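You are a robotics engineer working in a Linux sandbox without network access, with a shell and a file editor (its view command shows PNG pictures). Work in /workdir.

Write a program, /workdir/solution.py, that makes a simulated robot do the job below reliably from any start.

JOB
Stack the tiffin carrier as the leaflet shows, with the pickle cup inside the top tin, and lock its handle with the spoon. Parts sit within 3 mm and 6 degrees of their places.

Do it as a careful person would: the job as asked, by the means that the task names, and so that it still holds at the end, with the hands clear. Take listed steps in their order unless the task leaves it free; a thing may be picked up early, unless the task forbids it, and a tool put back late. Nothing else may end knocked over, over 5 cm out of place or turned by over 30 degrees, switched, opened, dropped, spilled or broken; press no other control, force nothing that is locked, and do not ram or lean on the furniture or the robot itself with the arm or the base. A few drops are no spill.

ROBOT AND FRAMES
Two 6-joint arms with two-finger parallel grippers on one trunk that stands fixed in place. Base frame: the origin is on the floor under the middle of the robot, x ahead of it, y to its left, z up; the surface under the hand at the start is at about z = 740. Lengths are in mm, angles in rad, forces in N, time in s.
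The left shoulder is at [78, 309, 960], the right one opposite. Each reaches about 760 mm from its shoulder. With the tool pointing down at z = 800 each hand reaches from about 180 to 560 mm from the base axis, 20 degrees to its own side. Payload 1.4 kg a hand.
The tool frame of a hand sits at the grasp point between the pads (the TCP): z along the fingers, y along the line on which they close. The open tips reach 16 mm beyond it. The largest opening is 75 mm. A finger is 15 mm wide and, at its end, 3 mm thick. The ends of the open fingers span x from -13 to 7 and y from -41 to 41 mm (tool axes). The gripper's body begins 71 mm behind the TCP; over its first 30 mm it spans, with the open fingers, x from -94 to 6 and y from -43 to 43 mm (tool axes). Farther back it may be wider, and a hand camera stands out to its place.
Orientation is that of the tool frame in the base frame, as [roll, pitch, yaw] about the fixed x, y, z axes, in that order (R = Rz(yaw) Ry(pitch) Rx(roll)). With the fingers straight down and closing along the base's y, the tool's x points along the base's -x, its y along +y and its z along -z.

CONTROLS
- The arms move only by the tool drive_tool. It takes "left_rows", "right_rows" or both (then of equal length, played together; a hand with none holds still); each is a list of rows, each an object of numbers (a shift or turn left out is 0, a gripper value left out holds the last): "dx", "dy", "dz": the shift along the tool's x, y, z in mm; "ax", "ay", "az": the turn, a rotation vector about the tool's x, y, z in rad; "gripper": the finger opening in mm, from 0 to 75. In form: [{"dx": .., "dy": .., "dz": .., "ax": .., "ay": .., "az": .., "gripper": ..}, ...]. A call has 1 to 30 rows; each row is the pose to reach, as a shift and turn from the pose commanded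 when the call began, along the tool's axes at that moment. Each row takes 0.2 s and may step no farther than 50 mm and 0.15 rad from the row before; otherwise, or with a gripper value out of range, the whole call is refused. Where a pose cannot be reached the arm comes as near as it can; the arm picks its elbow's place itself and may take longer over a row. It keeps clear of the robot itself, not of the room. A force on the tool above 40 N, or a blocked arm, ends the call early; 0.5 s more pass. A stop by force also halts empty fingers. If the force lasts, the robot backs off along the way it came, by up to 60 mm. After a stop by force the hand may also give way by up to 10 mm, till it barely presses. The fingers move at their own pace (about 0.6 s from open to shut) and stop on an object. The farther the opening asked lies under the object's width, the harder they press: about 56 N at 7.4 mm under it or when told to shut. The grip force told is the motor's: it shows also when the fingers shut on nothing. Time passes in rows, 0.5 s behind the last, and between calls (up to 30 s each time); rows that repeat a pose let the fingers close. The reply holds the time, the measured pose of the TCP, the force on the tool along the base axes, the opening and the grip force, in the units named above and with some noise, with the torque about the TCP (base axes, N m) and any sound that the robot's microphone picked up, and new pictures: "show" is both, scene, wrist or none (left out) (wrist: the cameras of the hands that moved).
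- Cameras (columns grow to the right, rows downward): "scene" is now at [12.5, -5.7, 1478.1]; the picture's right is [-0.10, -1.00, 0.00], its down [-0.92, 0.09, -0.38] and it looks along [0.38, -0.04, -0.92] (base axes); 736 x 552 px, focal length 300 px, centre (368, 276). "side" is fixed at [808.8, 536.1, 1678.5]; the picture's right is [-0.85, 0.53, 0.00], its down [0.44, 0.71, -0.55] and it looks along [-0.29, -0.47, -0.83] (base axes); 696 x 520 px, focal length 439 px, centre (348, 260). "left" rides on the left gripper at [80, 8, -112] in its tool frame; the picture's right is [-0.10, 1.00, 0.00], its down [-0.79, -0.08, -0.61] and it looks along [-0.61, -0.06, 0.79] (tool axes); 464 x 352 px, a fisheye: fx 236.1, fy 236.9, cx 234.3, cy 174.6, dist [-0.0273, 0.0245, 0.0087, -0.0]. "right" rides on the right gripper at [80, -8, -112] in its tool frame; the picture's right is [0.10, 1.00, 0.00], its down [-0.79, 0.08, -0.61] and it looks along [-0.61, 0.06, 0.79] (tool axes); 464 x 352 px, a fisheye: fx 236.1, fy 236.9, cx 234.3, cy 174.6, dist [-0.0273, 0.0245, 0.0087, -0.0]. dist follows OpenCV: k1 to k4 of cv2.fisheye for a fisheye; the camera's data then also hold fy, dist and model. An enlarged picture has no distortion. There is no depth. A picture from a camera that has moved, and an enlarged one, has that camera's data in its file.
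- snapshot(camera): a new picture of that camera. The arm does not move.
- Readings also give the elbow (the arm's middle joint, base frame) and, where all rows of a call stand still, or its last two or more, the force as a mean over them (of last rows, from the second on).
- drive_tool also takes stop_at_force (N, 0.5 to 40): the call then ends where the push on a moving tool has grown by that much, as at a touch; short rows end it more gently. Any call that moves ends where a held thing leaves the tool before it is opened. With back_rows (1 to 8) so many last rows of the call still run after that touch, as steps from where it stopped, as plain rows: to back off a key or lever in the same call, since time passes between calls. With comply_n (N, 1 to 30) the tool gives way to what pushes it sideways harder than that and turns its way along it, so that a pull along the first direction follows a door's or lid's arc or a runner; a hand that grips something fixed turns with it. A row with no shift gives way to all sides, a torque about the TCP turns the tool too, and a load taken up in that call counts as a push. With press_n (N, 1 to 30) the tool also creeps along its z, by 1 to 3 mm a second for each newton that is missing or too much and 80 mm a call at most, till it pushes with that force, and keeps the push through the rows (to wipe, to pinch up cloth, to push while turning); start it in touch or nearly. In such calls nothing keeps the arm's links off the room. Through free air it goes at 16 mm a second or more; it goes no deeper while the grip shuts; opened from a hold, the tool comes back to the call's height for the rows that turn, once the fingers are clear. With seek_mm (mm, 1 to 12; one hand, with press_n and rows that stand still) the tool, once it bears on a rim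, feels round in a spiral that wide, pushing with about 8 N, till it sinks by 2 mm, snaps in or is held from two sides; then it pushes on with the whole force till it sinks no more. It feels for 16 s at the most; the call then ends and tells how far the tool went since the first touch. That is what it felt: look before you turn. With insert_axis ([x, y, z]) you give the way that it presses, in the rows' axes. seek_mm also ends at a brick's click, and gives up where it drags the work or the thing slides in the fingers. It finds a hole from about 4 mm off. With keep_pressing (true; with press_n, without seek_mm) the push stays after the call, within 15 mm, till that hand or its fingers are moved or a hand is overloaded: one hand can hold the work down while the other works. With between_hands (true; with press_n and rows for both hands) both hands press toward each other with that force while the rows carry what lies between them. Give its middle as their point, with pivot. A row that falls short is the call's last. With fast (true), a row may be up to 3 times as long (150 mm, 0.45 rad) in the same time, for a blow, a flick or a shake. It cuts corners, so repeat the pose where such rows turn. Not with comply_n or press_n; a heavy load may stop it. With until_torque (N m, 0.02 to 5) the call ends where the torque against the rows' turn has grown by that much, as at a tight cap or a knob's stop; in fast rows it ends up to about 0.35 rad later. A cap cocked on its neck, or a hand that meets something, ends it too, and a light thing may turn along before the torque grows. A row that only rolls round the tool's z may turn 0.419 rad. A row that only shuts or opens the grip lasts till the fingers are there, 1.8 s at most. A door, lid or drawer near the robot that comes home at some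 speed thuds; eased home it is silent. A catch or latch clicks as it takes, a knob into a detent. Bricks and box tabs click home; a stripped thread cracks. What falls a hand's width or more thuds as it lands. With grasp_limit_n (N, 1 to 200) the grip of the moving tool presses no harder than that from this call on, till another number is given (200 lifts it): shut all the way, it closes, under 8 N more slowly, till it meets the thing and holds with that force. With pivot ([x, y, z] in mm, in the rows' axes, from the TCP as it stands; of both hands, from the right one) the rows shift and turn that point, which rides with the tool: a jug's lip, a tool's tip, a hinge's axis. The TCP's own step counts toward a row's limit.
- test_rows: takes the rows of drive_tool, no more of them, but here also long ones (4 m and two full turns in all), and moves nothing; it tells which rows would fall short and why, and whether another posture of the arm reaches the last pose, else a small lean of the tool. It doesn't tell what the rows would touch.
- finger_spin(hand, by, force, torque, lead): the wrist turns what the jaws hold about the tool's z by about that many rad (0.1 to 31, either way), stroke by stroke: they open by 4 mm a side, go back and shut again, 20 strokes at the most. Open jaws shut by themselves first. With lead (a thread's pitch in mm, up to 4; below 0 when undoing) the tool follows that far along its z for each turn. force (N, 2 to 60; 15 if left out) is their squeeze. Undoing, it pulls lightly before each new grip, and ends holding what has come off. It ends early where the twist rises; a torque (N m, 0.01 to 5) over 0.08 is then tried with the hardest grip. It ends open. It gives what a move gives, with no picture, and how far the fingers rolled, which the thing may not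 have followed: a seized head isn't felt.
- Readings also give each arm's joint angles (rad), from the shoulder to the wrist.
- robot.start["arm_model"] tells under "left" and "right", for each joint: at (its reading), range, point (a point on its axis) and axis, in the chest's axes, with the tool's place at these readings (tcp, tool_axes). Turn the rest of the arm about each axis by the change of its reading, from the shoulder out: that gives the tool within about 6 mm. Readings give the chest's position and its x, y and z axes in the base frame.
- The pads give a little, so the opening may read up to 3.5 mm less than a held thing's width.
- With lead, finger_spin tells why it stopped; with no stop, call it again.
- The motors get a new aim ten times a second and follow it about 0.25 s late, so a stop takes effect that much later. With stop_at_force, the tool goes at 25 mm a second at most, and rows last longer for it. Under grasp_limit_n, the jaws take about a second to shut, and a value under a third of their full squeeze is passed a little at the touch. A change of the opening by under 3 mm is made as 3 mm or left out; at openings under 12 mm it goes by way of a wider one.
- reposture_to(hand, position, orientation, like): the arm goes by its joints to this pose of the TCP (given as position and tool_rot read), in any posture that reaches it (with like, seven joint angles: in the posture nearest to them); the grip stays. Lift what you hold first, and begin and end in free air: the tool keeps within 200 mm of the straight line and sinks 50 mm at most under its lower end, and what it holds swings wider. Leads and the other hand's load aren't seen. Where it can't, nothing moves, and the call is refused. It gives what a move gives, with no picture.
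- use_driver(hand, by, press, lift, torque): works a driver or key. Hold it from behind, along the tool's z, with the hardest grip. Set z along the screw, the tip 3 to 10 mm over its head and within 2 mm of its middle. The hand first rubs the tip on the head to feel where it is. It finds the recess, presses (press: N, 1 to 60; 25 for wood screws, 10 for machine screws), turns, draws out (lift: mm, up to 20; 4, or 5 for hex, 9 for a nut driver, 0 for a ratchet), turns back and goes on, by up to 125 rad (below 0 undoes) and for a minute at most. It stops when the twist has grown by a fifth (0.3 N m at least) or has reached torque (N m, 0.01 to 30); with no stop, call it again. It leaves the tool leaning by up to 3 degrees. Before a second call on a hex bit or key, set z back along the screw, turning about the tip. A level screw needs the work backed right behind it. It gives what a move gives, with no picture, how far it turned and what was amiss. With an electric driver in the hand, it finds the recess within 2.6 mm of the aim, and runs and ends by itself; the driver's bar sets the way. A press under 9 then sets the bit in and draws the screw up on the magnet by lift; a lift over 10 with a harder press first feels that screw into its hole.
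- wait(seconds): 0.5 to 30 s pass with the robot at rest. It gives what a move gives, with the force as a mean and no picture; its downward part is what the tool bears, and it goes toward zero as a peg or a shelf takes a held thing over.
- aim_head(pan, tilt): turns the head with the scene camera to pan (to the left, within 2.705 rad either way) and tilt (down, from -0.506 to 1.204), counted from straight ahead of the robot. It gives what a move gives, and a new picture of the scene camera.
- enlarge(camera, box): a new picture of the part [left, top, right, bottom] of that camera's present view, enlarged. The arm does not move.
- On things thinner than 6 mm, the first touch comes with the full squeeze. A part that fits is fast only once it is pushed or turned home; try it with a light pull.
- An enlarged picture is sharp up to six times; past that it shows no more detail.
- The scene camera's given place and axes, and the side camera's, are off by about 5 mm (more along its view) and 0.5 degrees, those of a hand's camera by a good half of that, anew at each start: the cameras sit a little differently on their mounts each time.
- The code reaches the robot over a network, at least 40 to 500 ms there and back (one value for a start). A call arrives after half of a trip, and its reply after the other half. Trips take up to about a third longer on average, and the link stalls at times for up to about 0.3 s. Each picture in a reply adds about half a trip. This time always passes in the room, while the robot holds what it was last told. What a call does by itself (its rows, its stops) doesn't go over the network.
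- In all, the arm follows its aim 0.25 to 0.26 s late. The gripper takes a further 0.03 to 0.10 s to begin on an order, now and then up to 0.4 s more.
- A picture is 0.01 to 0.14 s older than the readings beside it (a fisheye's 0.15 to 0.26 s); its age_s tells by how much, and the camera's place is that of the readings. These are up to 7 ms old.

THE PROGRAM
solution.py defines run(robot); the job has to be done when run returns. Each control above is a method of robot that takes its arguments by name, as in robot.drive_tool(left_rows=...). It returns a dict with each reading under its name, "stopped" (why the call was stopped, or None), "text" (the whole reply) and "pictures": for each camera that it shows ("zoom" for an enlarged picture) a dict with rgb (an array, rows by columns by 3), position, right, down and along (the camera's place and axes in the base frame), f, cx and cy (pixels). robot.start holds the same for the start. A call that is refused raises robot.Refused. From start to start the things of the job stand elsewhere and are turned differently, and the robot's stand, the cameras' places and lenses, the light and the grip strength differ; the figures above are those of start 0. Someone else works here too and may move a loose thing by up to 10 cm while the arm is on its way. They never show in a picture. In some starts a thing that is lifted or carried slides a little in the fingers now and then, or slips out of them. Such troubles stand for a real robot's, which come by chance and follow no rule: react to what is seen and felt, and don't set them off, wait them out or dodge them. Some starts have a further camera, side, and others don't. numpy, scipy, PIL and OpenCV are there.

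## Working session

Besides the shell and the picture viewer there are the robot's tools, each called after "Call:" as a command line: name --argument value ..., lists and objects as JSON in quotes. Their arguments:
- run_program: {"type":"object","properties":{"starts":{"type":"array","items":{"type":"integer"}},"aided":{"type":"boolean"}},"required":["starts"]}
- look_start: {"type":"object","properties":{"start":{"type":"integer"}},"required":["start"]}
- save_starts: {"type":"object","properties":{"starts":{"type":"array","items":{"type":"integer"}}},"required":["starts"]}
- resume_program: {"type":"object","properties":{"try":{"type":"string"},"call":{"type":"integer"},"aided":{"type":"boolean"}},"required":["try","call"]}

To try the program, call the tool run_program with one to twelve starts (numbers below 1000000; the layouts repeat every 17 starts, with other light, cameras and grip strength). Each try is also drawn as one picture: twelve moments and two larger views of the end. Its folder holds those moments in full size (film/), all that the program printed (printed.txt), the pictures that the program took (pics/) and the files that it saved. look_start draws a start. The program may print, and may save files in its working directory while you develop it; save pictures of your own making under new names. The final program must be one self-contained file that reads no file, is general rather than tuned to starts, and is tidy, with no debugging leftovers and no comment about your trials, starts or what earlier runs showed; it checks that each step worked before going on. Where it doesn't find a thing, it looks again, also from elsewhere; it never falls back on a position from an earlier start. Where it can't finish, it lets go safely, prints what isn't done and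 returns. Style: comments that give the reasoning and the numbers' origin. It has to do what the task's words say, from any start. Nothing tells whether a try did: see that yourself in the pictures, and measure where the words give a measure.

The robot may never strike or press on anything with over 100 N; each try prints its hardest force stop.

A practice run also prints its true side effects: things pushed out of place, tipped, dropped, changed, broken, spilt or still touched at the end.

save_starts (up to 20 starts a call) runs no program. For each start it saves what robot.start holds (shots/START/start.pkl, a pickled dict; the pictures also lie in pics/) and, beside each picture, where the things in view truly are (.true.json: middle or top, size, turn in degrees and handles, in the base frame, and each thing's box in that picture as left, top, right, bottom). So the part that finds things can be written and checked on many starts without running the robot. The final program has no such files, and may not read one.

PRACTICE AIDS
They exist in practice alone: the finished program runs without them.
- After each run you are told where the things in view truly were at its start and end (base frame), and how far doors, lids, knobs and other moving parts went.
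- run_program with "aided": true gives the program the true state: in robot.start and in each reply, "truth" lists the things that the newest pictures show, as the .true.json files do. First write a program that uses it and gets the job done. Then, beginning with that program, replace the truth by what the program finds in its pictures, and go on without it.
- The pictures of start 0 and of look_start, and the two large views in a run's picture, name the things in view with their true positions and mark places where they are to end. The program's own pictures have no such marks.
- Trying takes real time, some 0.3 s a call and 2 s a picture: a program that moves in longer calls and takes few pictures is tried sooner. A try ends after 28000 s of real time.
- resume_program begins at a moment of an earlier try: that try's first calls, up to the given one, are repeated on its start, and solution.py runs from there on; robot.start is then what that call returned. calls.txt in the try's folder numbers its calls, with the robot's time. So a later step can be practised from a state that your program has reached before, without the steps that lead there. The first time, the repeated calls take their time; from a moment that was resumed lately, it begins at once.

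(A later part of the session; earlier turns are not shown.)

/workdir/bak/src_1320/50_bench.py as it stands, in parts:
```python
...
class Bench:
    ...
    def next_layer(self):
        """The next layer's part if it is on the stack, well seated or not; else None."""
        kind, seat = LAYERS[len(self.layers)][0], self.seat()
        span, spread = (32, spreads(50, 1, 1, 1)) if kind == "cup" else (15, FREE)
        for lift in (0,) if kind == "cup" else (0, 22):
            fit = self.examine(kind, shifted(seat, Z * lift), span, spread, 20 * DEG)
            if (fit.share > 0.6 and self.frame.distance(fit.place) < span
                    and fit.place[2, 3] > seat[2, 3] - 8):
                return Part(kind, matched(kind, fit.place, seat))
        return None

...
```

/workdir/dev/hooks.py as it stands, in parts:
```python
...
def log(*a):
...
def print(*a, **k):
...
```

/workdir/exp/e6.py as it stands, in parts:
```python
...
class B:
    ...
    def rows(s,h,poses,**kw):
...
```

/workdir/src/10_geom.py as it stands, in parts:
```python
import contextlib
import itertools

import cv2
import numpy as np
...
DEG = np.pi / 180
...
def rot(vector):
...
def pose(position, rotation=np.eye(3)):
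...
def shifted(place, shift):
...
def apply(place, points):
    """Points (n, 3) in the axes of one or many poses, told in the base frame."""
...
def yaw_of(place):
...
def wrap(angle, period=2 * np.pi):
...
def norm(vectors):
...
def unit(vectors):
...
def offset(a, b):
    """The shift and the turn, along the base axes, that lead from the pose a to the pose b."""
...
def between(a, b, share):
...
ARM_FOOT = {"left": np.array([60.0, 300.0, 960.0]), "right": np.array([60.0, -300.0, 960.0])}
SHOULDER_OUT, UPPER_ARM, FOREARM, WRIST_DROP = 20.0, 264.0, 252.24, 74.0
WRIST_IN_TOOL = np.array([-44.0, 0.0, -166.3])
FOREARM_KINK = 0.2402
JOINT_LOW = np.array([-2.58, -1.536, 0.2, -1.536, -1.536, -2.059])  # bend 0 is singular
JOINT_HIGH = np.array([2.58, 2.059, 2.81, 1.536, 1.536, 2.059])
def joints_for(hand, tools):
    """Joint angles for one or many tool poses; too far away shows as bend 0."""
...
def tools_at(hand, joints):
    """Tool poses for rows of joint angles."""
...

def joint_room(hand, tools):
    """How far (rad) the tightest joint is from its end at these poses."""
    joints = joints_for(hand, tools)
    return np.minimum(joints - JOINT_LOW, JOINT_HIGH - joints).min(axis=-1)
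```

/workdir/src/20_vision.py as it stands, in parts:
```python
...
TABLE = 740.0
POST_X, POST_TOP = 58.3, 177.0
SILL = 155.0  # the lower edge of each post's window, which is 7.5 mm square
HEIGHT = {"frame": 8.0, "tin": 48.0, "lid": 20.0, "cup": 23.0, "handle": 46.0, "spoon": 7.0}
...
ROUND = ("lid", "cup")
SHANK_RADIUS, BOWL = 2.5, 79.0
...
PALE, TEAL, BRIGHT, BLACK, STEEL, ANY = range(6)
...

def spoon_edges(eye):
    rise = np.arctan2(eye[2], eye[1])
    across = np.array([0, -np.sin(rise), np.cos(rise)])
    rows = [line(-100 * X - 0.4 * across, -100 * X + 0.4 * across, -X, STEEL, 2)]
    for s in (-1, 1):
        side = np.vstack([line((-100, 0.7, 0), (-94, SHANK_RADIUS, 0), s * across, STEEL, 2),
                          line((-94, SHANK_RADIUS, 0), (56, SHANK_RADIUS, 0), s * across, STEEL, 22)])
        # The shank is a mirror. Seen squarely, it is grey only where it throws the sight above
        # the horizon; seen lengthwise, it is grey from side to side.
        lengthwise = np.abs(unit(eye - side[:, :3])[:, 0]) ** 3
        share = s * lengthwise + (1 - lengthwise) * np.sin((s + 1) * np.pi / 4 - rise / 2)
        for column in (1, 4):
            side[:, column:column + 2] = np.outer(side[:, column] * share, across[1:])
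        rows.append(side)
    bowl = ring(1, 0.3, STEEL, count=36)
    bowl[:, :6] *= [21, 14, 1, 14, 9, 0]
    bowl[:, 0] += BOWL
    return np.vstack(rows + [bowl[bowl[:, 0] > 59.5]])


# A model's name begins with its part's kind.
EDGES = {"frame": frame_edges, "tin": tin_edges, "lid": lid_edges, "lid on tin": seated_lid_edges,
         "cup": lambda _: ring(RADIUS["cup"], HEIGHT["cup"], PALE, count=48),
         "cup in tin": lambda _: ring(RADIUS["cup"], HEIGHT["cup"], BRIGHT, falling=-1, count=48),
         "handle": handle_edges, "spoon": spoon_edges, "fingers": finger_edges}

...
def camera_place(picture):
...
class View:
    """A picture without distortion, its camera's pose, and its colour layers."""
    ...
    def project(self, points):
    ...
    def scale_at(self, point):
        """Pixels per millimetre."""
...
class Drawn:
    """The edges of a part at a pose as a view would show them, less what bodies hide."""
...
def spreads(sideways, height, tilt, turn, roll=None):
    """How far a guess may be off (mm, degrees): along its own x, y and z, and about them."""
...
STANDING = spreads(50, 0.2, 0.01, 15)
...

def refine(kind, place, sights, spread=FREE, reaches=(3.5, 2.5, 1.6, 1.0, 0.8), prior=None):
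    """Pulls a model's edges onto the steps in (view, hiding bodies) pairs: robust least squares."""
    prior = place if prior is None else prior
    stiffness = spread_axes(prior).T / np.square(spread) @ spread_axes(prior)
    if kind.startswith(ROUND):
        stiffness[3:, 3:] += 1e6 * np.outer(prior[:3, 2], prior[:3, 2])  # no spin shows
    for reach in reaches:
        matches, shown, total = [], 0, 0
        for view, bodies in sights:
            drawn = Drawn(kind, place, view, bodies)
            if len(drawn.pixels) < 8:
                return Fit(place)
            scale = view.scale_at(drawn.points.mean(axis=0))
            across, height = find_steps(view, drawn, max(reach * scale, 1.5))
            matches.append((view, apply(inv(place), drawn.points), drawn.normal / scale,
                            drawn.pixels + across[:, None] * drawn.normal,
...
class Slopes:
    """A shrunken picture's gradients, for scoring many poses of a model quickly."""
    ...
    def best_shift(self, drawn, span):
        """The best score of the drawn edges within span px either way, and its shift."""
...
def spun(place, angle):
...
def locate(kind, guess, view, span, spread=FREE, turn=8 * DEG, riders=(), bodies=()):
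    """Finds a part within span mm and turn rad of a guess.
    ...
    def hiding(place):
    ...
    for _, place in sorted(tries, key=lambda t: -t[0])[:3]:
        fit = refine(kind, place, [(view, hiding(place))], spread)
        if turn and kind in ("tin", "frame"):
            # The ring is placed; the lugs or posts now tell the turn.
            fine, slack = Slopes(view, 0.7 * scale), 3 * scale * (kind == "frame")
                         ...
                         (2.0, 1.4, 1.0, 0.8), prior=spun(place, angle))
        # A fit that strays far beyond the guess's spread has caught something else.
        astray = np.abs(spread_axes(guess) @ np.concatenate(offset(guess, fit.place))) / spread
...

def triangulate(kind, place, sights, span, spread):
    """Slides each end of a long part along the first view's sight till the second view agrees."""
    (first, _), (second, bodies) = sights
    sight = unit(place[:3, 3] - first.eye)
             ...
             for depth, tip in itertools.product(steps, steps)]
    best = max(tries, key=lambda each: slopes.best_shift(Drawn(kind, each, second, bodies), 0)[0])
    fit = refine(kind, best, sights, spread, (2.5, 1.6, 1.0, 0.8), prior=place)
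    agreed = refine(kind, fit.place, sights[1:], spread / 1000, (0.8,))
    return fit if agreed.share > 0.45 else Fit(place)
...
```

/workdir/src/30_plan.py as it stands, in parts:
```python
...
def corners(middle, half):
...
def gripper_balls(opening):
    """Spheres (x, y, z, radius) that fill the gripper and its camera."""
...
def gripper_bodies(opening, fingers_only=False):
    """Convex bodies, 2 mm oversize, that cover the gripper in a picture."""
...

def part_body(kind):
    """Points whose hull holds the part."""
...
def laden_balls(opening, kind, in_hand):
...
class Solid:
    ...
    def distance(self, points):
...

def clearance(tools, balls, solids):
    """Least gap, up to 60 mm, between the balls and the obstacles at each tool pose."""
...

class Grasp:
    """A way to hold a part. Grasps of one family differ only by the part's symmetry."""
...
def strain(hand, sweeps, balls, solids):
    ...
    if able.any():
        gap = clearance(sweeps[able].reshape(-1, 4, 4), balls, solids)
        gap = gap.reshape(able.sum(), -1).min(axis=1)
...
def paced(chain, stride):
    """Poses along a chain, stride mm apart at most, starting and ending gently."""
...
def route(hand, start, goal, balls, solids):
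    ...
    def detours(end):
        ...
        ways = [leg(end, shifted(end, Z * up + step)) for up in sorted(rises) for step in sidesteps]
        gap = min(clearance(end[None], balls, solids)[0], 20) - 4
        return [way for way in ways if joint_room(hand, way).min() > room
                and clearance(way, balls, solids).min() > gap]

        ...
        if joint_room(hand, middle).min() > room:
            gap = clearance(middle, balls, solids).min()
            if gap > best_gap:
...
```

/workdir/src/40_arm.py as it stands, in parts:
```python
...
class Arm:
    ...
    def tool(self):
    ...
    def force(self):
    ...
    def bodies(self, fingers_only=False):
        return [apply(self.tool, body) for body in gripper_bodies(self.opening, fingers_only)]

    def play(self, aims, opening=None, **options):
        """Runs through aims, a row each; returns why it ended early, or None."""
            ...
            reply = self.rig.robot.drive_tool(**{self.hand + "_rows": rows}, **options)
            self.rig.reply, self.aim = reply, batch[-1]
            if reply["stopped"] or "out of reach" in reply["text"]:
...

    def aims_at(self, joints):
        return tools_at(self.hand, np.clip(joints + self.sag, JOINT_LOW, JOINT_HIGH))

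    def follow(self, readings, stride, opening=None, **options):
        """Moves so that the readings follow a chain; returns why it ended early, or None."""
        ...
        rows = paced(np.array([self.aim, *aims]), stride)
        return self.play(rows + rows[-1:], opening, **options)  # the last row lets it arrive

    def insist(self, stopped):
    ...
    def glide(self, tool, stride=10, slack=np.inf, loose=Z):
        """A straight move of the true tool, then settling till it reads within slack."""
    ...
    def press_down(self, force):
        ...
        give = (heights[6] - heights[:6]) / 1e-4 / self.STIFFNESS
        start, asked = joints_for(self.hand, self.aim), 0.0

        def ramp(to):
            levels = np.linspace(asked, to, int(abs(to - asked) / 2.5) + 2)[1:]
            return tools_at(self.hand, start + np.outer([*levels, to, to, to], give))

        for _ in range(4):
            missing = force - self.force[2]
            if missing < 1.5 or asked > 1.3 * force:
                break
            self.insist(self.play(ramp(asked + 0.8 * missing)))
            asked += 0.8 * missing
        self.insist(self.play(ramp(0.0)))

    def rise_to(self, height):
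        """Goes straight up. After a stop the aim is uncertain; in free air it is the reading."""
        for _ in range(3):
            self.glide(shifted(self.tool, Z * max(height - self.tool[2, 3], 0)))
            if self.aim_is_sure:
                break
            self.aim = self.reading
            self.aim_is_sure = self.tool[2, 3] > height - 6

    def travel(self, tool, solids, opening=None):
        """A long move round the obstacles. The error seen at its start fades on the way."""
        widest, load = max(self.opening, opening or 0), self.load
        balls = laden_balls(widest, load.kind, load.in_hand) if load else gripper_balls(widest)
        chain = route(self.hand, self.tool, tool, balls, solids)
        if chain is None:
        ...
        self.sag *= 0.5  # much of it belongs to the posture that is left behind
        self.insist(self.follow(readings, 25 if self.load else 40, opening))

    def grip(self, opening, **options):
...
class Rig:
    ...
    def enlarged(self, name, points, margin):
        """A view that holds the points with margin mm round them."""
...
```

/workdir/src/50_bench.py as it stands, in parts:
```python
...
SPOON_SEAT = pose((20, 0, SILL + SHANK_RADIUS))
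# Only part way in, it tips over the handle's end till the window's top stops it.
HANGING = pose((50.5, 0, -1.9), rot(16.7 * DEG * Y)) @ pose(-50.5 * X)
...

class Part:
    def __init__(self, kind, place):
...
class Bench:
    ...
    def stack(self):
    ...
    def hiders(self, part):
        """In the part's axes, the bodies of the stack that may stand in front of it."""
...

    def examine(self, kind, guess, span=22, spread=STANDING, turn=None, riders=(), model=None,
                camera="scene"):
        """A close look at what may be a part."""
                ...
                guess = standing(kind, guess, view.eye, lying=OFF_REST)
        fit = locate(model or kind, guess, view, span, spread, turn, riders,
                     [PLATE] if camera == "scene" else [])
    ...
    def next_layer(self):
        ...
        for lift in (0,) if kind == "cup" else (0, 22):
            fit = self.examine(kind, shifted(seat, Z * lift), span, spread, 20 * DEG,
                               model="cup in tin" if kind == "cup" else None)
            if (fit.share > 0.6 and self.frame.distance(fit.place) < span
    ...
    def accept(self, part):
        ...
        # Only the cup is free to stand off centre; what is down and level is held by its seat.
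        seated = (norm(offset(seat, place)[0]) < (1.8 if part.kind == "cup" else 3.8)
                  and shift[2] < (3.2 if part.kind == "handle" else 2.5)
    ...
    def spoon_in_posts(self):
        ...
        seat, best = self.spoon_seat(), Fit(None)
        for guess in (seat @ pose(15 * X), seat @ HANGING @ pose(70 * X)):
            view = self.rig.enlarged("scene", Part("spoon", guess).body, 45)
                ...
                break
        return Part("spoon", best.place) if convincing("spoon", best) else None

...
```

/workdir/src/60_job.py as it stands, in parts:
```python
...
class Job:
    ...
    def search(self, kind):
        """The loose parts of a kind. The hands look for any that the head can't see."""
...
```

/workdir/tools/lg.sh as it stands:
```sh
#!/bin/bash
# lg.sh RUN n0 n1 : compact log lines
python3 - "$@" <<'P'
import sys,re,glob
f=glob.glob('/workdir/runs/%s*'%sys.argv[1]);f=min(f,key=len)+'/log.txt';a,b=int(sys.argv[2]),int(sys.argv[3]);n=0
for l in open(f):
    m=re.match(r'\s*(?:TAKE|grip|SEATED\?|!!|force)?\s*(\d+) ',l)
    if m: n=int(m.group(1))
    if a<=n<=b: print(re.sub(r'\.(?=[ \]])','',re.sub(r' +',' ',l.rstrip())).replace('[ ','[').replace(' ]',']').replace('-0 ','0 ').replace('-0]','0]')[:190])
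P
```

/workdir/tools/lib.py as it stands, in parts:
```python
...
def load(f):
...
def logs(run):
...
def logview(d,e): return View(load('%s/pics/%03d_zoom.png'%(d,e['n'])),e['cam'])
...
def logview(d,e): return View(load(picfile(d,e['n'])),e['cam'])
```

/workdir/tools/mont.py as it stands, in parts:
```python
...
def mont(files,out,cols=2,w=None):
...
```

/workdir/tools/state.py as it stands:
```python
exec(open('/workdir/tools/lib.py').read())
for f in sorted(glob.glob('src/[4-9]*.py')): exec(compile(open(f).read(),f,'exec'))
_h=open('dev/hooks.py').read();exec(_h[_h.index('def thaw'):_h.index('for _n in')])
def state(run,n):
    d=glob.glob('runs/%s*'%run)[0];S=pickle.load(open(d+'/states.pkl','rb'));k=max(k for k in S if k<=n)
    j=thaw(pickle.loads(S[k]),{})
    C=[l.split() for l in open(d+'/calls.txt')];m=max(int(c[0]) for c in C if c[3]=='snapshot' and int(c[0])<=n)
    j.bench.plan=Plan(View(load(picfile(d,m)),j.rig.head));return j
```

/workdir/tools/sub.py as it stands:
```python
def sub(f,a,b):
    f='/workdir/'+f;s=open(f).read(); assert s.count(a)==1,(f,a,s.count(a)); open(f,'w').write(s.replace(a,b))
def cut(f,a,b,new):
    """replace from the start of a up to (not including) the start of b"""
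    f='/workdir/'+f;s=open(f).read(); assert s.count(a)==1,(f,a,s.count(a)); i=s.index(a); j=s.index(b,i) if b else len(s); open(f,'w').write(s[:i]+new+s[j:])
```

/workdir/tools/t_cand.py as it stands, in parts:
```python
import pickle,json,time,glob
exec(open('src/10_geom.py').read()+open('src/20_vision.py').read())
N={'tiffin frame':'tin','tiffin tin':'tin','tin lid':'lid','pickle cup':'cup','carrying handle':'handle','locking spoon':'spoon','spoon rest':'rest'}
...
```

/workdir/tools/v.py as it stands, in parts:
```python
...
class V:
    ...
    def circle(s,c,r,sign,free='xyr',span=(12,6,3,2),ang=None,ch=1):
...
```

View /workdir/view/a.png

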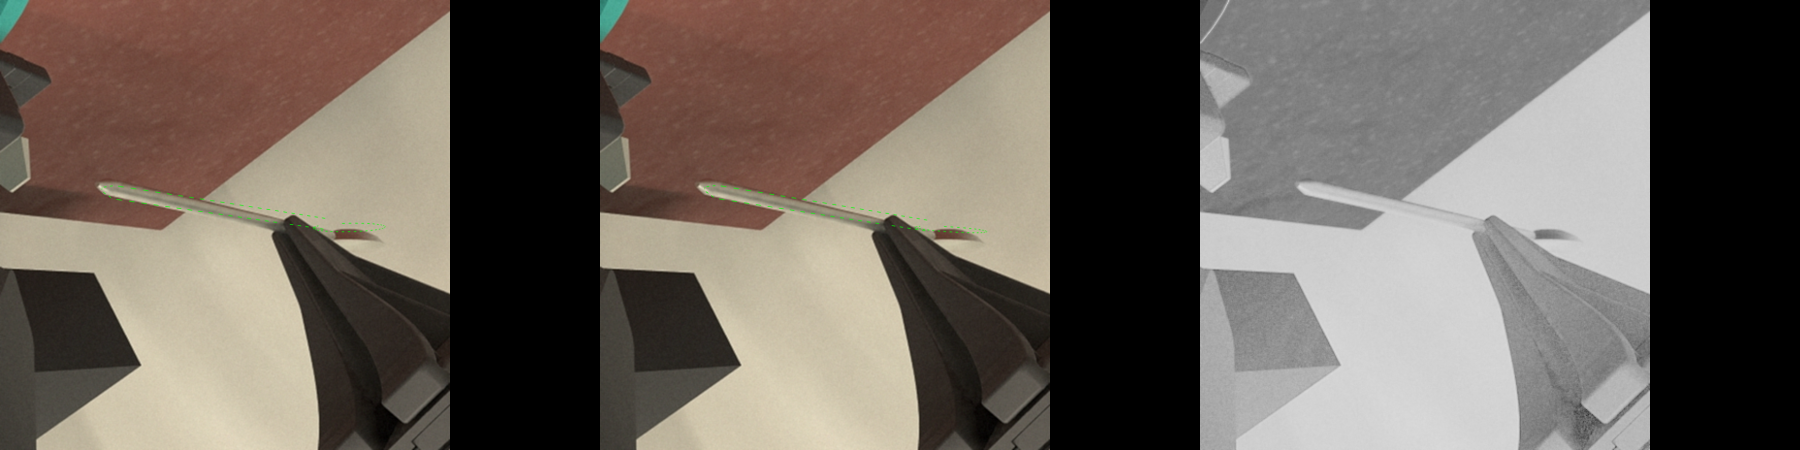

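```bash
cd /workdir
cat > tools/jumps.py <<'E'
import pickle,glob,sys,numpy as np
for d in sorted(glob.glob('/workdir/runs/'+sys.argv[1])):
    L=pickle.load(open(d+'/log.pkl','rb'));last={};out=[]
    for e in L:
        for t in e.get('truth') or []:
            if t['name'] in('tiffin tin','tin lid'): continue
            c=np.array(t['centre']);k=t['name']
            if k in last:
                n,p,y=last[k]
                if np.linalg.norm((c-p)[:2])>12 and abs(c[2]-p[2])<1.5 and (k=='tiffin frame' and abs(c[2]-828.5)<2 or c[2]<770 or k not in('tiffin frame','locking spoon','pickle cup','carrying handle')): out.append('%s %d-%d %s yaw %d'%(k,n,e['n'],(c-p)[:2],t['yaw']-y))
            last[k]=(e['n'],c,t['yaw'])
    print(d.split('/')[-1],out)
E
python3 tools/jumps.py '034*' | cut -c1-400; grep -h "in hand off" runs/034_*/log.txt | wc -l; for r in runs/034_*; do echo $r; grep -B1 "in hand off" $r/log.txt | python3 -c "
import sys,re,numpy as np
p=None
for l in sys.stdin:
    if 'in hand off' in l:
        v=np.array([float(x) for x in re.findall(r'-?\d+\.\d*',l)])
        if p and 'cup' not in p and 'spoon' not in p and (np.abs(v[:3]).max()>5 or np.abs(v[3:]).max()>4): print('  ',p[:36],v)
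    else: p=l
" | head -5; done
```

```text
034_start0 []
034_start13 ['tiffin frame 307-316 [-35.  26.] yaw -11', 'tiffin frame 420-428 [-23. -21.] yaw 8', 'tiffin frame 573-581 [-25.  22.] yaw -12', 'tiffin frame 872-881 [-49.  45.] yaw -24', 'locking spoon 872-881 [-15.   0.] yaw 17']
034_start15 ['tiffin frame 409-422 [-17. -95.] yaw 1']
034_start2 []
034_start4 []
034_start6 []
034_start8 []
034_start9 []
263
runs/034_start0
runs/034_start13
    210 sight_load tin    0.96/0.71 [44 [-0.   0.1  5.7  1.2 -4.5  1. ]
    212 sight_load tin    0.97/0.71 [37 [-0.1  0.1  5.6  1.2 -4.5  0.9]
    661 sight_load tin    0.97/0.70 [29 [ 3.4 -0.4  5.2  1.2  0.1  0.3]
runs/034_start15
runs/034_start2
runs/034_start4
runs/034_start6
runs/034_start8
    116 sight_load tin    0.72/0.55 [52 [ 0.3 -3.4 -0.5  3.6 -0.5  4.5]
runs/034_start9
```

```bash
cd /workdir && cp -r src bak/src_1800 && python3 - <<'E'
exec(open('tools/sub.py').read())
sub('src/10_geom.py','''def joint_room(''','''def link_balls(hand, tools):
    """Spheres (x, y, z, radius) that fill the forearm and the wrist at each tool pose."""
    swing, shoulder, bend, *_ = joints_for(hand, tools).T[..., None]

    def along(angle):
        return np.sin(angle) * (np.cos(swing) * X + np.sin(swing) * Y) + np.cos(angle) * Z

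    end = (ARM_FOOT[hand] + SHOULDER_OUT * along(np.pi / 2) + UPPER_ARM * along(shoulder)
           + FOREARM * along(shoulder + bend))
    wrist = apply(tools, WRIST_IN_TOOL[None])[:, 0]
    middles = [wrist, (wrist + end) / 2]
    middles += [end - back * along(shoulder + bend + FOREARM_KINK) for back in range(0, 250, 48)]
    return np.pad(np.stack(middles, axis=1), ((0, 0), (0, 0), (0, 1)), constant_values=40.0)


def joint_room(''')
E
cat > tools/t_links.py <<'E'
exec(open('/workdir/tools/lib.py').read())
ims=[]
for run,n in (('034_start0',75),('034_start9',457),('034_start4',512)):
    d,L=logs(run);e=[e for e in L if e['n']==n and 'fit' in e][0];s=[s for s in L if s['who']=='seen' and s['n']>=n and s['hand']=='right' or s['who']=='seen' and s['n']==n]
    v=logview(d,e);im=np.clip(v.rgb[...,::-1]*1.2,0,255).astype(np.uint8).copy()
    if s and s[0]['n']<=n+1:
      s=s[0]
      for b in link_balls(s['hand'],s['reading'][None])[0]: cv2.circle(im,v.project(b[:3]).astype(int),int(b[3]*v.scale_at(b[:3])),(0,255,0),1)
    ims.append(im)
S=pickle.load(open('shots/0/start.pkl','rb'))
for cam in('side','scene'):
    p=S['pictures'][cam];v=View(p,camera_place(p));im=cv2.resize(p['rgb'][...,::-1].copy(),None,fx=2,fy=2)
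    for h in ARM_FOOT:
        T=pose(S[h+'_position'],Rotation.from_euler('xyz',S[h+'_tool_rot']).as_matrix())
        for b in link_balls(h,T[None])[0]: cv2.circle(im,(2*v.project(b[:3])).astype(int),int(2*b[3]*v.scale_at(b[:3])),(0,255,0),1)
    ims.append(im)
mont([ims[0],ims[2],ims[3],ims[4]],'view/a.png',2,760)
E
python3 tools/t_links.py
```

```text
(no output)
```

View /workdir/view/a.png

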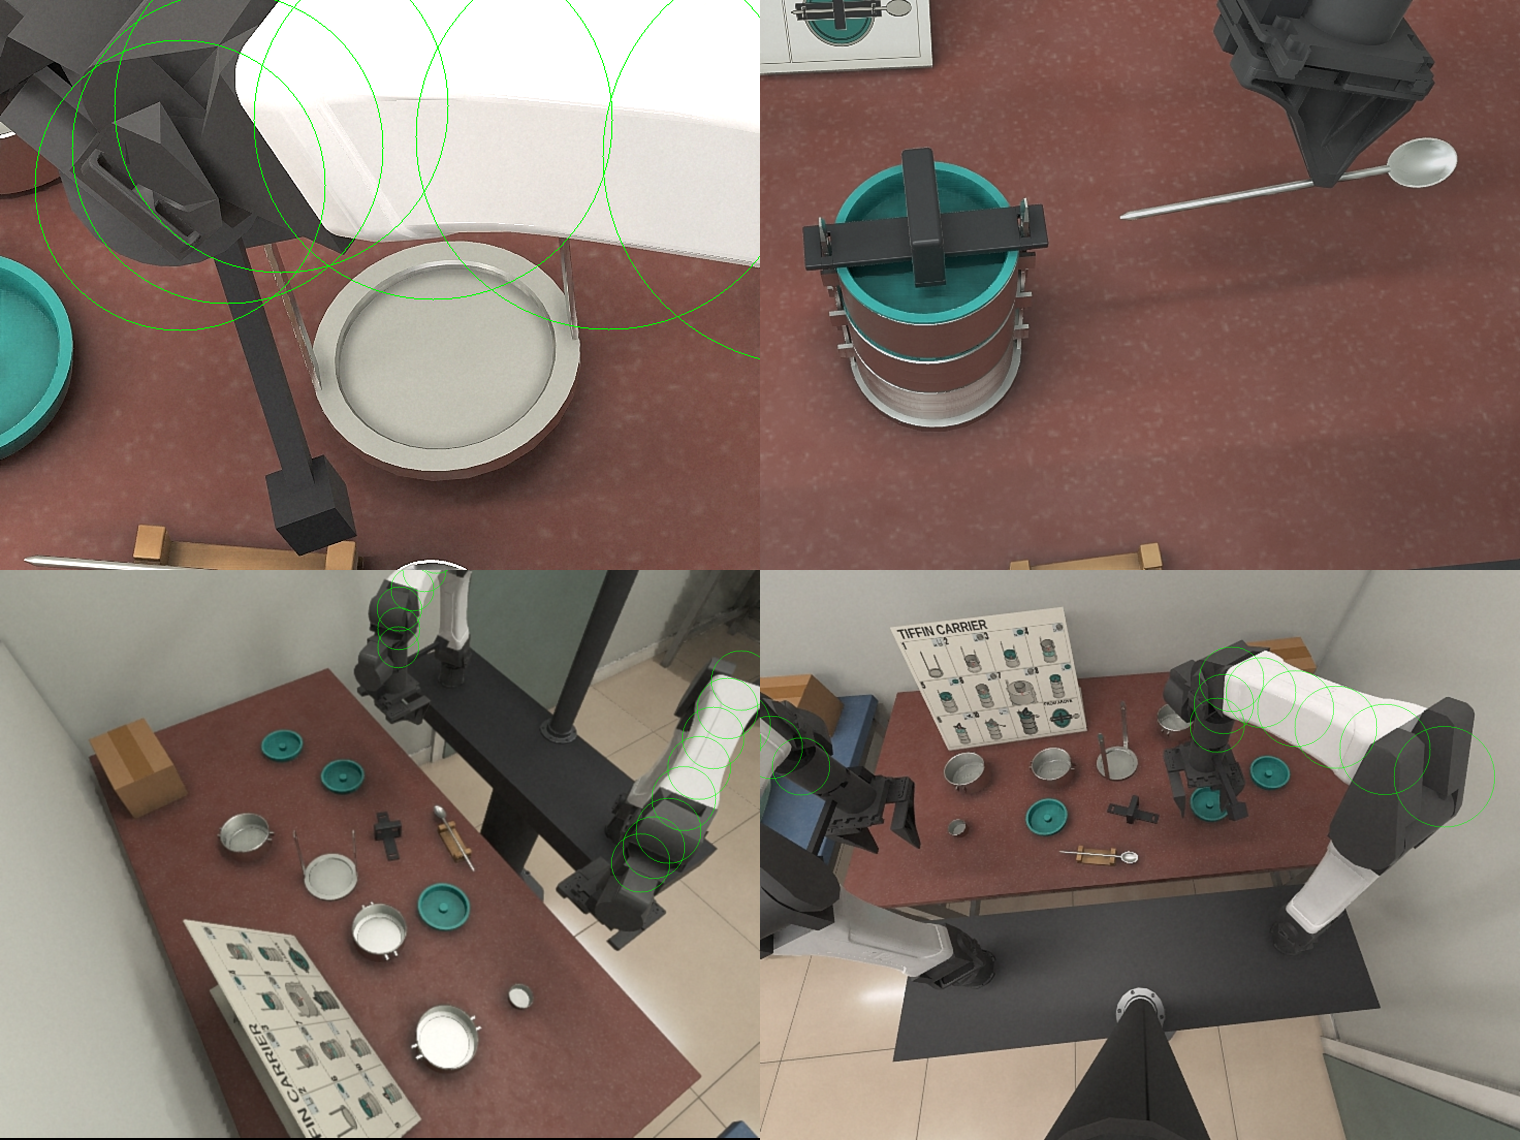

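```bash
cd /workdir && grep -h '!!' runs/034_*/log.txt runs/035*/log.txt | sed -E 's/^ *!! [0-9]+ //' | sed -E 's/[0-9]+\.[0-9]+/N/g; s/row [0-9]+/row K/g; s/(left|right)/H/g' | sort | uniq -c | sort -rn | cut -c1-420; grep -h 'out of reach' runs/034_start13/log.txt | grep '!!' | head -3 | cut -c1-330; tools/lg.sh 034_start13 305 316 | cut -c1-170
```

```text
     21 None ["H hand out of reach, approached as far as the arm can: row K (row K: the arm would meet the robot's body; short by N mm and N rad)"]
      9 None ['H hand out of reach, approached as far as the arm can: row K (row K: the arm would meet the other arm; short by N mm and N rad)']
      6 stopped in row K (H hand): the arm was blocked; the commanded pose is now the measured one ['stopped in row K (H hand): the arm was blocked; the commanded pose is now the measured one']
      2 stopped in row K (H hand): the force on the tool passed its limit at 48 N (the readings are from after the stop); the commanded pose is now the measured one ['stopped in row K (H hand): the force on the tool passed its limit at 48 N (the readings are from after the stop); the commanded pose is now the measured one']
      1 stopped in row K (H hand): the held thing H the tool; the commanded pose is now the measured one ['stopped in row K (H hand): the held thing H the tool; the commanded pose is now the measured one']
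      1 stopped in row K (H hand): the force on the tool passed its limit at 40 N (the readings are from after the stop); the commanded pose is now the measured one ['stopped in row K (H hand): the force on the tool passed its limit at 40 N (the readings are from after the stop); the commanded pose is now the measured one']
      1 None ['heard: thud']
   !! 310 None ["left hand out of reach, approached as far as the arm can: row 3 (row 3: the arm would meet the robot's body; short by 5.0 mm and 0.017 rad)"]
   !! 422 None ["right hand out of reach, approached as far as the arm can: row 11 (row 11: the arm would meet the robot's body; short by 9.0 mm and 0.035 rad)"]
   !! 575 None ["left hand out of reach, approached as far as the arm can: row 12 (row 12: the arm would meet the robot's body; short by 7.0 mm and 0.035 rad)"]
 305 sight_part lid 0.69/0.52 [371.8 -2.1 823.9] t1.9 y-93 d[-1.2 -1.2 0] r[0 -0.1 0] F[3 -3 0] T 373 -10 822 y79 t0
 307 sight_part lid 0.70/0.51 [373.5 0 823.3] t2.0 y-93 d[0.5 0.8 -0.6] r[0.3 0 0] F[-3 3 0] T 373 -10 822 y79 t0
 grip 308 0 -> 18.4 shift [-4.5 4.1 3.4] skew [-2.6 -1.3 -0.1] sag [-1.2 -1.8 1.9 -2.5 2 1.6] F [-0.7 0 0]
 force 309 [0.5 0.2 24.1] [363.7, -0.6, 833.9]
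 !! 310 None ["left hand out of reach, approached as far as the arm can: row 3 (row 3: the arm would meet the robot's body; short by 5.0 mm and 0.017 rad)"]
 force 310 [-1.3 1.4 29.5] [363.7, 0.6, 832.6]
310 Trying again: the left arm was stopped: out of reach
 force 311 [0 0 28.7] [362.3, -1.6, 831.0]
 grip 311 36 -> 35.6 shift [-4.5 4.1 3.4] skew [-2.6 -1.3 -0.1] sag [-1.2 -1.8 1.9 -2.5 2 1.6] F [0 0 28.7]
 316 examine frame 0.21/0.15 [383.7 18.7 739.8] t0.1 y-83 d[10.7 19.1 0] r[0.1 0 10] F[1 2 0] T 336 16 740 y-105 t0
```

```bash
cd /workdir && sed -n 407,424p runs/034_start15/calls.txt | cut -c1-200; tools/lg.sh 034_start15 396 423 | cut -c1-150; ls runs/034_start15/film
```

```text
407 664.5 s enlarge
408 666.5 s drive_tool
409 666.7 s enlarge
410 670.0 s drive_tool
411 675.9 s drive_tool
412 677.8 s drive_tool
413 680.2 s drive_tool
414 682.7 s drive_tool
415 685.2 s drive_tool
416 687.3 s drive_tool
417 689.0 s drive_tool
418 691.1 s drive_tool
419 693.2 s drive_tool
420 699.9 s drive_tool
421 700.8 s drive_tool
422 701.0 s enlarge
423 701.4 s snapshot
424 701.7 s enlarge
 399 watch lid 0.95/0.46 [408.2 -2.4 893] t0.2 y-43 d[-0.4 1 -0.6] r[-0.1 -0.1 0] F[3 2 0] T 410 -6 893 y-131 t0
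 399 watch frame 0.86/0.58 [380.9 -1.6 740.2] t0.2 y-92 d[0 0 0] r[0 0 0] F[3 2 0] T 383 -5 740 y88 t0
 401 watch lid 0.92/0.43 [382.3 -3.3 890] t0.9 y-42 d[0.5 -1.7 0.3] r[0 0.2 0] F[5 4 0] T 385 -7 890 y-131 t0
 401 watch frame 0.81/0.50 [380.9 -1.6 740.2] t0.2 y-92 d[0 0 0] r[0 0 0] F[5 4 0] T 383 -5 740 y88 t0
 405 watch lid 0.90/0.42 [381.4 0 891.2] t0.1 y-43 d[-1 1.6 -0.1] r[0.1 -0.1 0] F[0 2 0] T 384 -3 891 y-131 t1
 405 watch frame 0.79/0.44 [380.9 -1.6 740.2] t0.2 y-92 d[0 0.1 0] r[0 0 0.1] F[0 2 0] T 383 -5 740 y88 t0
 407 watch lid 0.97/0.45 [382.5 -1.7 891.5] t0.2 y-42 d[0.8 -0.9 -0.1] r[-0.1 0 0] F[0 0 0] T 385 -5 891 y-131 t1
 407 watch frame 0.82/0.51 [380.9 -1.6 740.2] t0.2 y-92 d[0 0 0] r[0 0 -0.1] F[0 0 0] T 383 -5 740 y88 t0
 409 watch lid 0.67/0.30 [376.2 -1.6 879.3] t1.2 y-42 d[-5.2 0.9 -1.4] r[0.4 -1.3 0] F[-1 -2 0] T 384 -6 881 y-131 t0
 409 watch frame 0.79/0.43 [381.1 -1.7 740.2] t0.2 y-92 d[0.2 -0.1 0] r[0 0 0.2] F[-1 -2 0] T 383 -5 740 y88 t0
409 Trying again: the lid doesn't line up with its place
 grip 417 36 -> 35.9 shift [6.7 -15.1 -16.9] skew [-3.5 2.1 0] sag [1.2 -6.2 -4.3 -0.9 1 -0.2] F [-0.2 -0.6 0.8]
 422 examine frame 0.18/0.13 [362 16.7 740.2] t0.2 y-96 d[-19.1 18.3 0] r[0.1 0 -4.1] F[1 -2 2] T 366 -100 740 y89 t0
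00_0s.png
01_23s.png
02_76s.png
03_125s.png
04_199s.png
05_302s.png
06_474s.png
07_582s.png
08_701s.png
09_829s.png
10_898s.png
11_956s.png
```

```bash
cd /workdir && python3 - <<'E'
exec(open('tools/sub.py').read())
G,V,P,A,B,J=['src/'+f+'.py' for f in('10_geom','20_vision','30_plan','40_arm','50_bench','60_job')]
sub(G,'import itertools\n','import itertools\nimport re\n')
sub(G,'FOREARM_KINK = 0.2402\n','FOREARM_KINK, LINK_RADIUS = 0.2402, 40.0\n')
sub(G,'''def link_balls(hand, tools):
    """Spheres (x, y, z, radius) that fill the forearm and the wrist at each tool pose."""''','''def link_points(hand, tools):
    """Points along the middle of the wrist (three) and the forearm, at each tool pose."""''')
sub(G,'''    return np.pad(np.stack(middles, axis=1), ((0, 0), (0, 0), (0, 1)), constant_values=40.0)''','''    return np.stack(middles, axis=1)''')
# plan
sub(P,'''def part_body(kind):''','''def link_bodies(hand, tool):
    """Convex bodies that cover the wrist and the forearm in a picture."""
    ball = LINK_RADIUS * unit(np.array(list(itertools.product((-1, 0, 1), repeat=3))))
    wrist, _, end, *_, elbow = link_points(hand, tool[None])[0]
    return [np.vstack([ball + end, ball + other]) for other in (wrist, elbow)]


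def part_body(kind):''')
cut(P,'def clearance(','class Grasp','''def least_gaps(points, radii, solids):
    """For each set of balls, the least gap to the obstacles, up to 60 mm."""
    gaps, middles = np.full(len(points), 60.0), points.mean(axis=1)
    extent = (norm(points - middles[:, None]) + radii).max()
    for solid in solids:
        near = solid.distance(middles) < extent + 60
        if near.any():
            gaps[near] = np.minimum(gaps[near], (solid.distance(points[near]) - radii).min(axis=1))
    return gaps


def clearance(hand, tools, balls, solids):
    """At each tool pose, the least gap that the arm and the balls on its tool leave."""
    points, radii = apply(tools, balls[:, :3]), balls[:, 3]
    # Fingertips and held parts may come right down to the table; larger balls may not.
    over_table = (points[..., 2] - radii - TABLE + np.where(radii < 13, 25, 0)).min(axis=1)
    return np.minimum.reduce([over_table, least_gaps(points, radii, solids),
                              least_gaps(link_points(hand, tools), LINK_RADIUS, solids)])


''')
sub(P,'clearance(sweeps[able]','clearance(hand, sweeps[able]')
sub(P,'clearance(end[None]','clearance(hand, end[None]')
sub(P,'clearance(way,','clearance(hand, way,')
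sub(P,'clearance(middle,','clearance(hand, middle,')
# vision
sub(V,'''def spoon_edges(eye):
    rise''','''def shank_edges(eye):
    rise''')
sub(V,'''        rows.append(side)
    bowl =''','''        rows.append(side)
    return np.vstack(rows)


def spoon_edges(eye):
    bowl =''')
sub(V,'np.vstack(rows + [bowl[bowl[:, 0] > 59.5]])','np.vstack([shank_edges(eye), bowl[bowl[:, 0] > 59.5]])')
sub(V,'"lid on tin": seated','"lid in tin": seated')
sub(V,'"spoon": spoon_edges, "fingers"','"spoon": spoon_edges, "spoon shank": shank_edges,\n         "fingers"')
cut(V,'''            # The ring is placed;''','''        # A fit that strays''','''            # The ring is placed; the lugs or posts now tell the turn. That starts afresh from
            # the guess, for a lug may have been drawn to its neighbour.
            ringed = spun(fit.place, wrap(yaw_of(place) - yaw_of(fit.place)))
            fine, slack = Slopes(view, 0.7 * scale), 3 * scale * (kind == "frame")
            angle = max(np.arange(-turn, turn, DEG), key=lambda a: fine.best_shift(
                Drawn(kind, spun(ringed, a), view, hiding(ringed)), slack)[0])
            fit = refine(kind, spun(ringed, angle), [(view, hiding(ringed))], spread,
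                         (2.0, 1.4, 1.0, 0.8), prior=spun(place, angle))
''')
sub(V,'''    """Pulls a model's edges onto the steps in (view, hiding bodies) pairs: robust least squares."""''','''    """Pulls edges onto the steps in (model, view, hiding bodies) triples: robust least squares."""''')
sub(V,'def refine(kind, place, sights,','def refine(place, sights,')
sub(V,'    if kind.startswith(ROUND):\n        stiffness','    if sights[0][0].startswith(ROUND):\n        stiffness')
sub(V,'''        for view, bodies in sights:
            drawn = Drawn(kind, place, view, bodies)''','''        for model, view, bodies in sights:
            drawn = Drawn(model, place, view, bodies)''')
sub(V,'refine(kind, place, [(view, hiding(place))], spread)','refine(place, [(kind, view, hiding(place))], spread)')
sub(V,'refine(kind, spun(ringed, angle), [(view, hiding(ringed))], spread,','refine(spun(ringed, angle), [(kind, view, hiding(ringed))], spread,')
sub(V,'def triangulate(kind, place,','def triangulate(place,')
sub(V,'(first, _), (second, bodies) = sights','(_, first, _), (model, second, bodies) = sights')
sub(V,'slopes.best_shift(Drawn(kind, each, second, bodies), 0)[0])','slopes.best_shift(Drawn(model, each, second, bodies), 0)[0])')
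sub(V,'refine(kind, best, sights,','refine(best, sights,')
sub(V,'refine(kind, fit.place, sights[1:]','refine(fit.place, sights[1:]')
# arm
sub(A,'''        return [apply(self.tool, body) for body in gripper_bodies(self.opening, fingers_only)]''','''        bodies = [apply(self.tool, body) for body in gripper_bodies(self.opening, fingers_only)]
        return bodies if fingers_only else bodies + link_bodies(self.hand, self.reading)''')
cut(A,'''            self.rig.reply, self.aim = reply, batch[-1]''','''    def aims_at''','''            start, self.aim, self.rig.reply = self.aim, batch[-1], reply
            if reply["stopped"] or "out of reach" in reply["text"]:
                self.aim, self.aim_is_sure = self.reading, False
                # A stop resets the aim; where the robot shuns itself, it stays where it got to.
                short = re.search(r"row (\\d+): the arm would meet.*?short by ([\\d.]+)", reply["text"])
                if short and not reply["stopped"]:
                    before, row = [start, *batch][int(short[1]) - 1:][:2]
                    length = max(norm(offset(before, row)[0]), float(short[2]), 0.1)
                    self.aim = between(row, before, float(short[2]) / length)
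                return reply["stopped"] or "out of reach"
        return None

''')
cut(A,'''        for _ in range(4):
            missing = force''','''    def travel''','''        for _ in range(4):
            missing = force - self.force[2]
            if missing < 1.5 or asked > 1.3 * force or self.play(ramp(asked + 0.8 * missing)):
                break
            asked += 0.8 * missing
        self.insist(self.play(paced(np.array([self.aim, eased]), 6) + [eased] * 2))

    def rise_to(self, height):
        """Goes straight up. After a stop the aim is uncertain, so it is set anew in free air."""
        self.glide(shifted(self.tool, Z * max(height - self.tool[2, 3], 0)))
        if not self.aim_is_sure:
            aim, reply = self.aims_at(joints_for(self.hand, self.reading))[0], self.rig.reply
            self.rig.reply = self.rig.robot.reposture_to(
                hand=self.hand, position=aim[:3, 3].tolist(),
                orientation=Rotation.from_matrix(aim[:3, :3]).as_euler("xyz").tolist(),
                like=reply[self.hand + "_joint angles"])
            self.aim, self.aim_is_sure = aim, True

''')
sub(A,'''        start, asked = joints_for(self.hand, self.aim), 0.0
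''','''        eased, asked = self.aim, 0.0
''')
sub(A,'''            return tools_at(self.hand, start + np.outer([*levels, to, to, to], give))''','''            return tools_at(self.hand,
                            joints_for(self.hand, eased) + np.outer([*levels, to, to, to], give))''')
sub(A,'''        widest, load = max(self.opening, opening or 0), self.load
        balls = laden_balls(widest, load.kind, load.in_hand) if load else gripper_balls(widest)
''','''        if opening and abs(opening - self.opening) > 3:
            self.grip(opening)  # the robot keeps clear of itself by the opening it sets out with
        width, load = self.opening, self.load
        balls = laden_balls(width, load.kind, load.in_hand) if load else gripper_balls(width)
''')
sub(A,'self.follow(readings, 25 if self.load else 40, opening))','self.follow(readings, 25 if load else 40))')
sub(A,'def follow(self, readings, stride, opening=None, **options):','def follow(self, readings, stride, **options):')
sub(A,'self.play(rows + rows[-1:], opening, **options)','self.play(rows + rows[-1:], **options)')
# bench
cut(B,'# Only part way in,','PLATE =','')
sub(B,'''class Part:''','''def hanging(pitch):
    """From its seat, the spoon with its bowl sunk till the first window's top holds it."""
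    corner = np.array([POST_X - 1.5, 0, SILL + 7.5]) - SPOON_SEAT[:3, 3]
    return pose(corner, rot(pitch * Y)) @ pose((-corner[0], 0, -SHANK_RADIUS))


class Part:''')
sub(B,'''    def examine(self, kind, guess, span=22, spread=STANDING, turn=None, riders=(), model=None,
                camera="scene"):''','''    def tin_round(self, part):
        """The stacked tin in which this lid or cup has its foot, or None."""
        return next((tin for tin in self.stack if tin.kind == "tin" and part.kind in ROUND
                     and tin.distance(part.place) < 40
                     and 0 < part.place[2, 3] - tin.place[2, 3] < HEIGHT["tin"]), None)

    def model(self, part):
        """In a tin, a part shows other edges than against the table."""
        return part.kind + " in tin" * bool(self.tin_round(part))

    def floor(self):
        """Flat bodies for the floor beyond the table's near and right edges."""
        near, _, right, _ = self.table
        return [corners((min(near, 150) - 200, -700, TABLE), (200, 600, 0)),
                corners((200, right - 600, TABLE), (450, 600, 0))]

    def examine(self, kind, guess, span=22, spread=STANDING, turn=None, riders=(), camera="scene"):''')
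sub(B,'locate(model or kind, guess, view, span, spread, turn, riders,','locate(self.model(Part(kind, guess)), guess, view, span, spread, turn, riders,')
sub(B,'''span, spread, 20 * DEG,
                               model="cup in tin" if kind == "cup" else None)''','''span, spread, 20 * DEG)''')
sub(B,'(1.8 if part.kind == "cup" else 3.8)','(2.0 if part.kind == "cup" else 3.8)')
cut(B,'''        for guess in (seat @ pose(15 * X)''','''        return Part("spoon", best.place)''','''        # Through one window only, it hangs over the handle's end, and may tip the handle too.
        guesses = [seat @ pose(15 * X)] + [seat @ hanging(pitch * DEG) @ pose(55 * X)
                                           for pitch in (17, 26)]
        view = self.rig.enlarged("scene", np.vstack([Part("spoon", g).body for g in guesses]), 25)
        for guess in guesses:
            bodies = [apply(guess, body) for body in self.hiders(Part("spoon", guess))]
            # Its shank has flats, and it comes to rest rolled 15 degrees to either side.
            for way, roll in itertools.product((-12, 12), (-15, 15)):
                fit = locate("spoon", guess @ pose(way * X, rot(roll * DEG * X)), view, 18,
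                             spreads(50, 0.3, 0.3, 5, roll=8) if guess is guesses[0] else
                             spreads(50, 3, 1.5, 5, roll=8), 10 * DEG, bodies=bodies)
                best = fit if fit.seen > best.seen else best
            if best.share > 0.8:
                break
''')
E
grep -n "table_bounds" -r tools/*.py | head -3; python3 - <<'E'
exec(open('/workdir/tools/state.py').read())
for r in ('034_start9','034_start4','034_start0','034_start6'):
    print(state(r,300).bench.table)
S=pickle.load(open('shots/0/start.pkl','rb'));print([k for k in S if 'joint' in k])
E
```

```text
(np.float64(138.0), np.float64(867.0), np.float64(-562.0), np.float64(809.0))
(np.float64(189.0), np.float64(873.0), np.float64(-715.0), np.float64(683.0))
(np.float64(237.0), np.float64(975.0), np.float64(-640.0), np.float64(704.0))
(np.float64(189.0), np.float64(870.0), np.float64(-709.0), np.float64(662.0))
['left_joint angles', 'right_joint angles']
```

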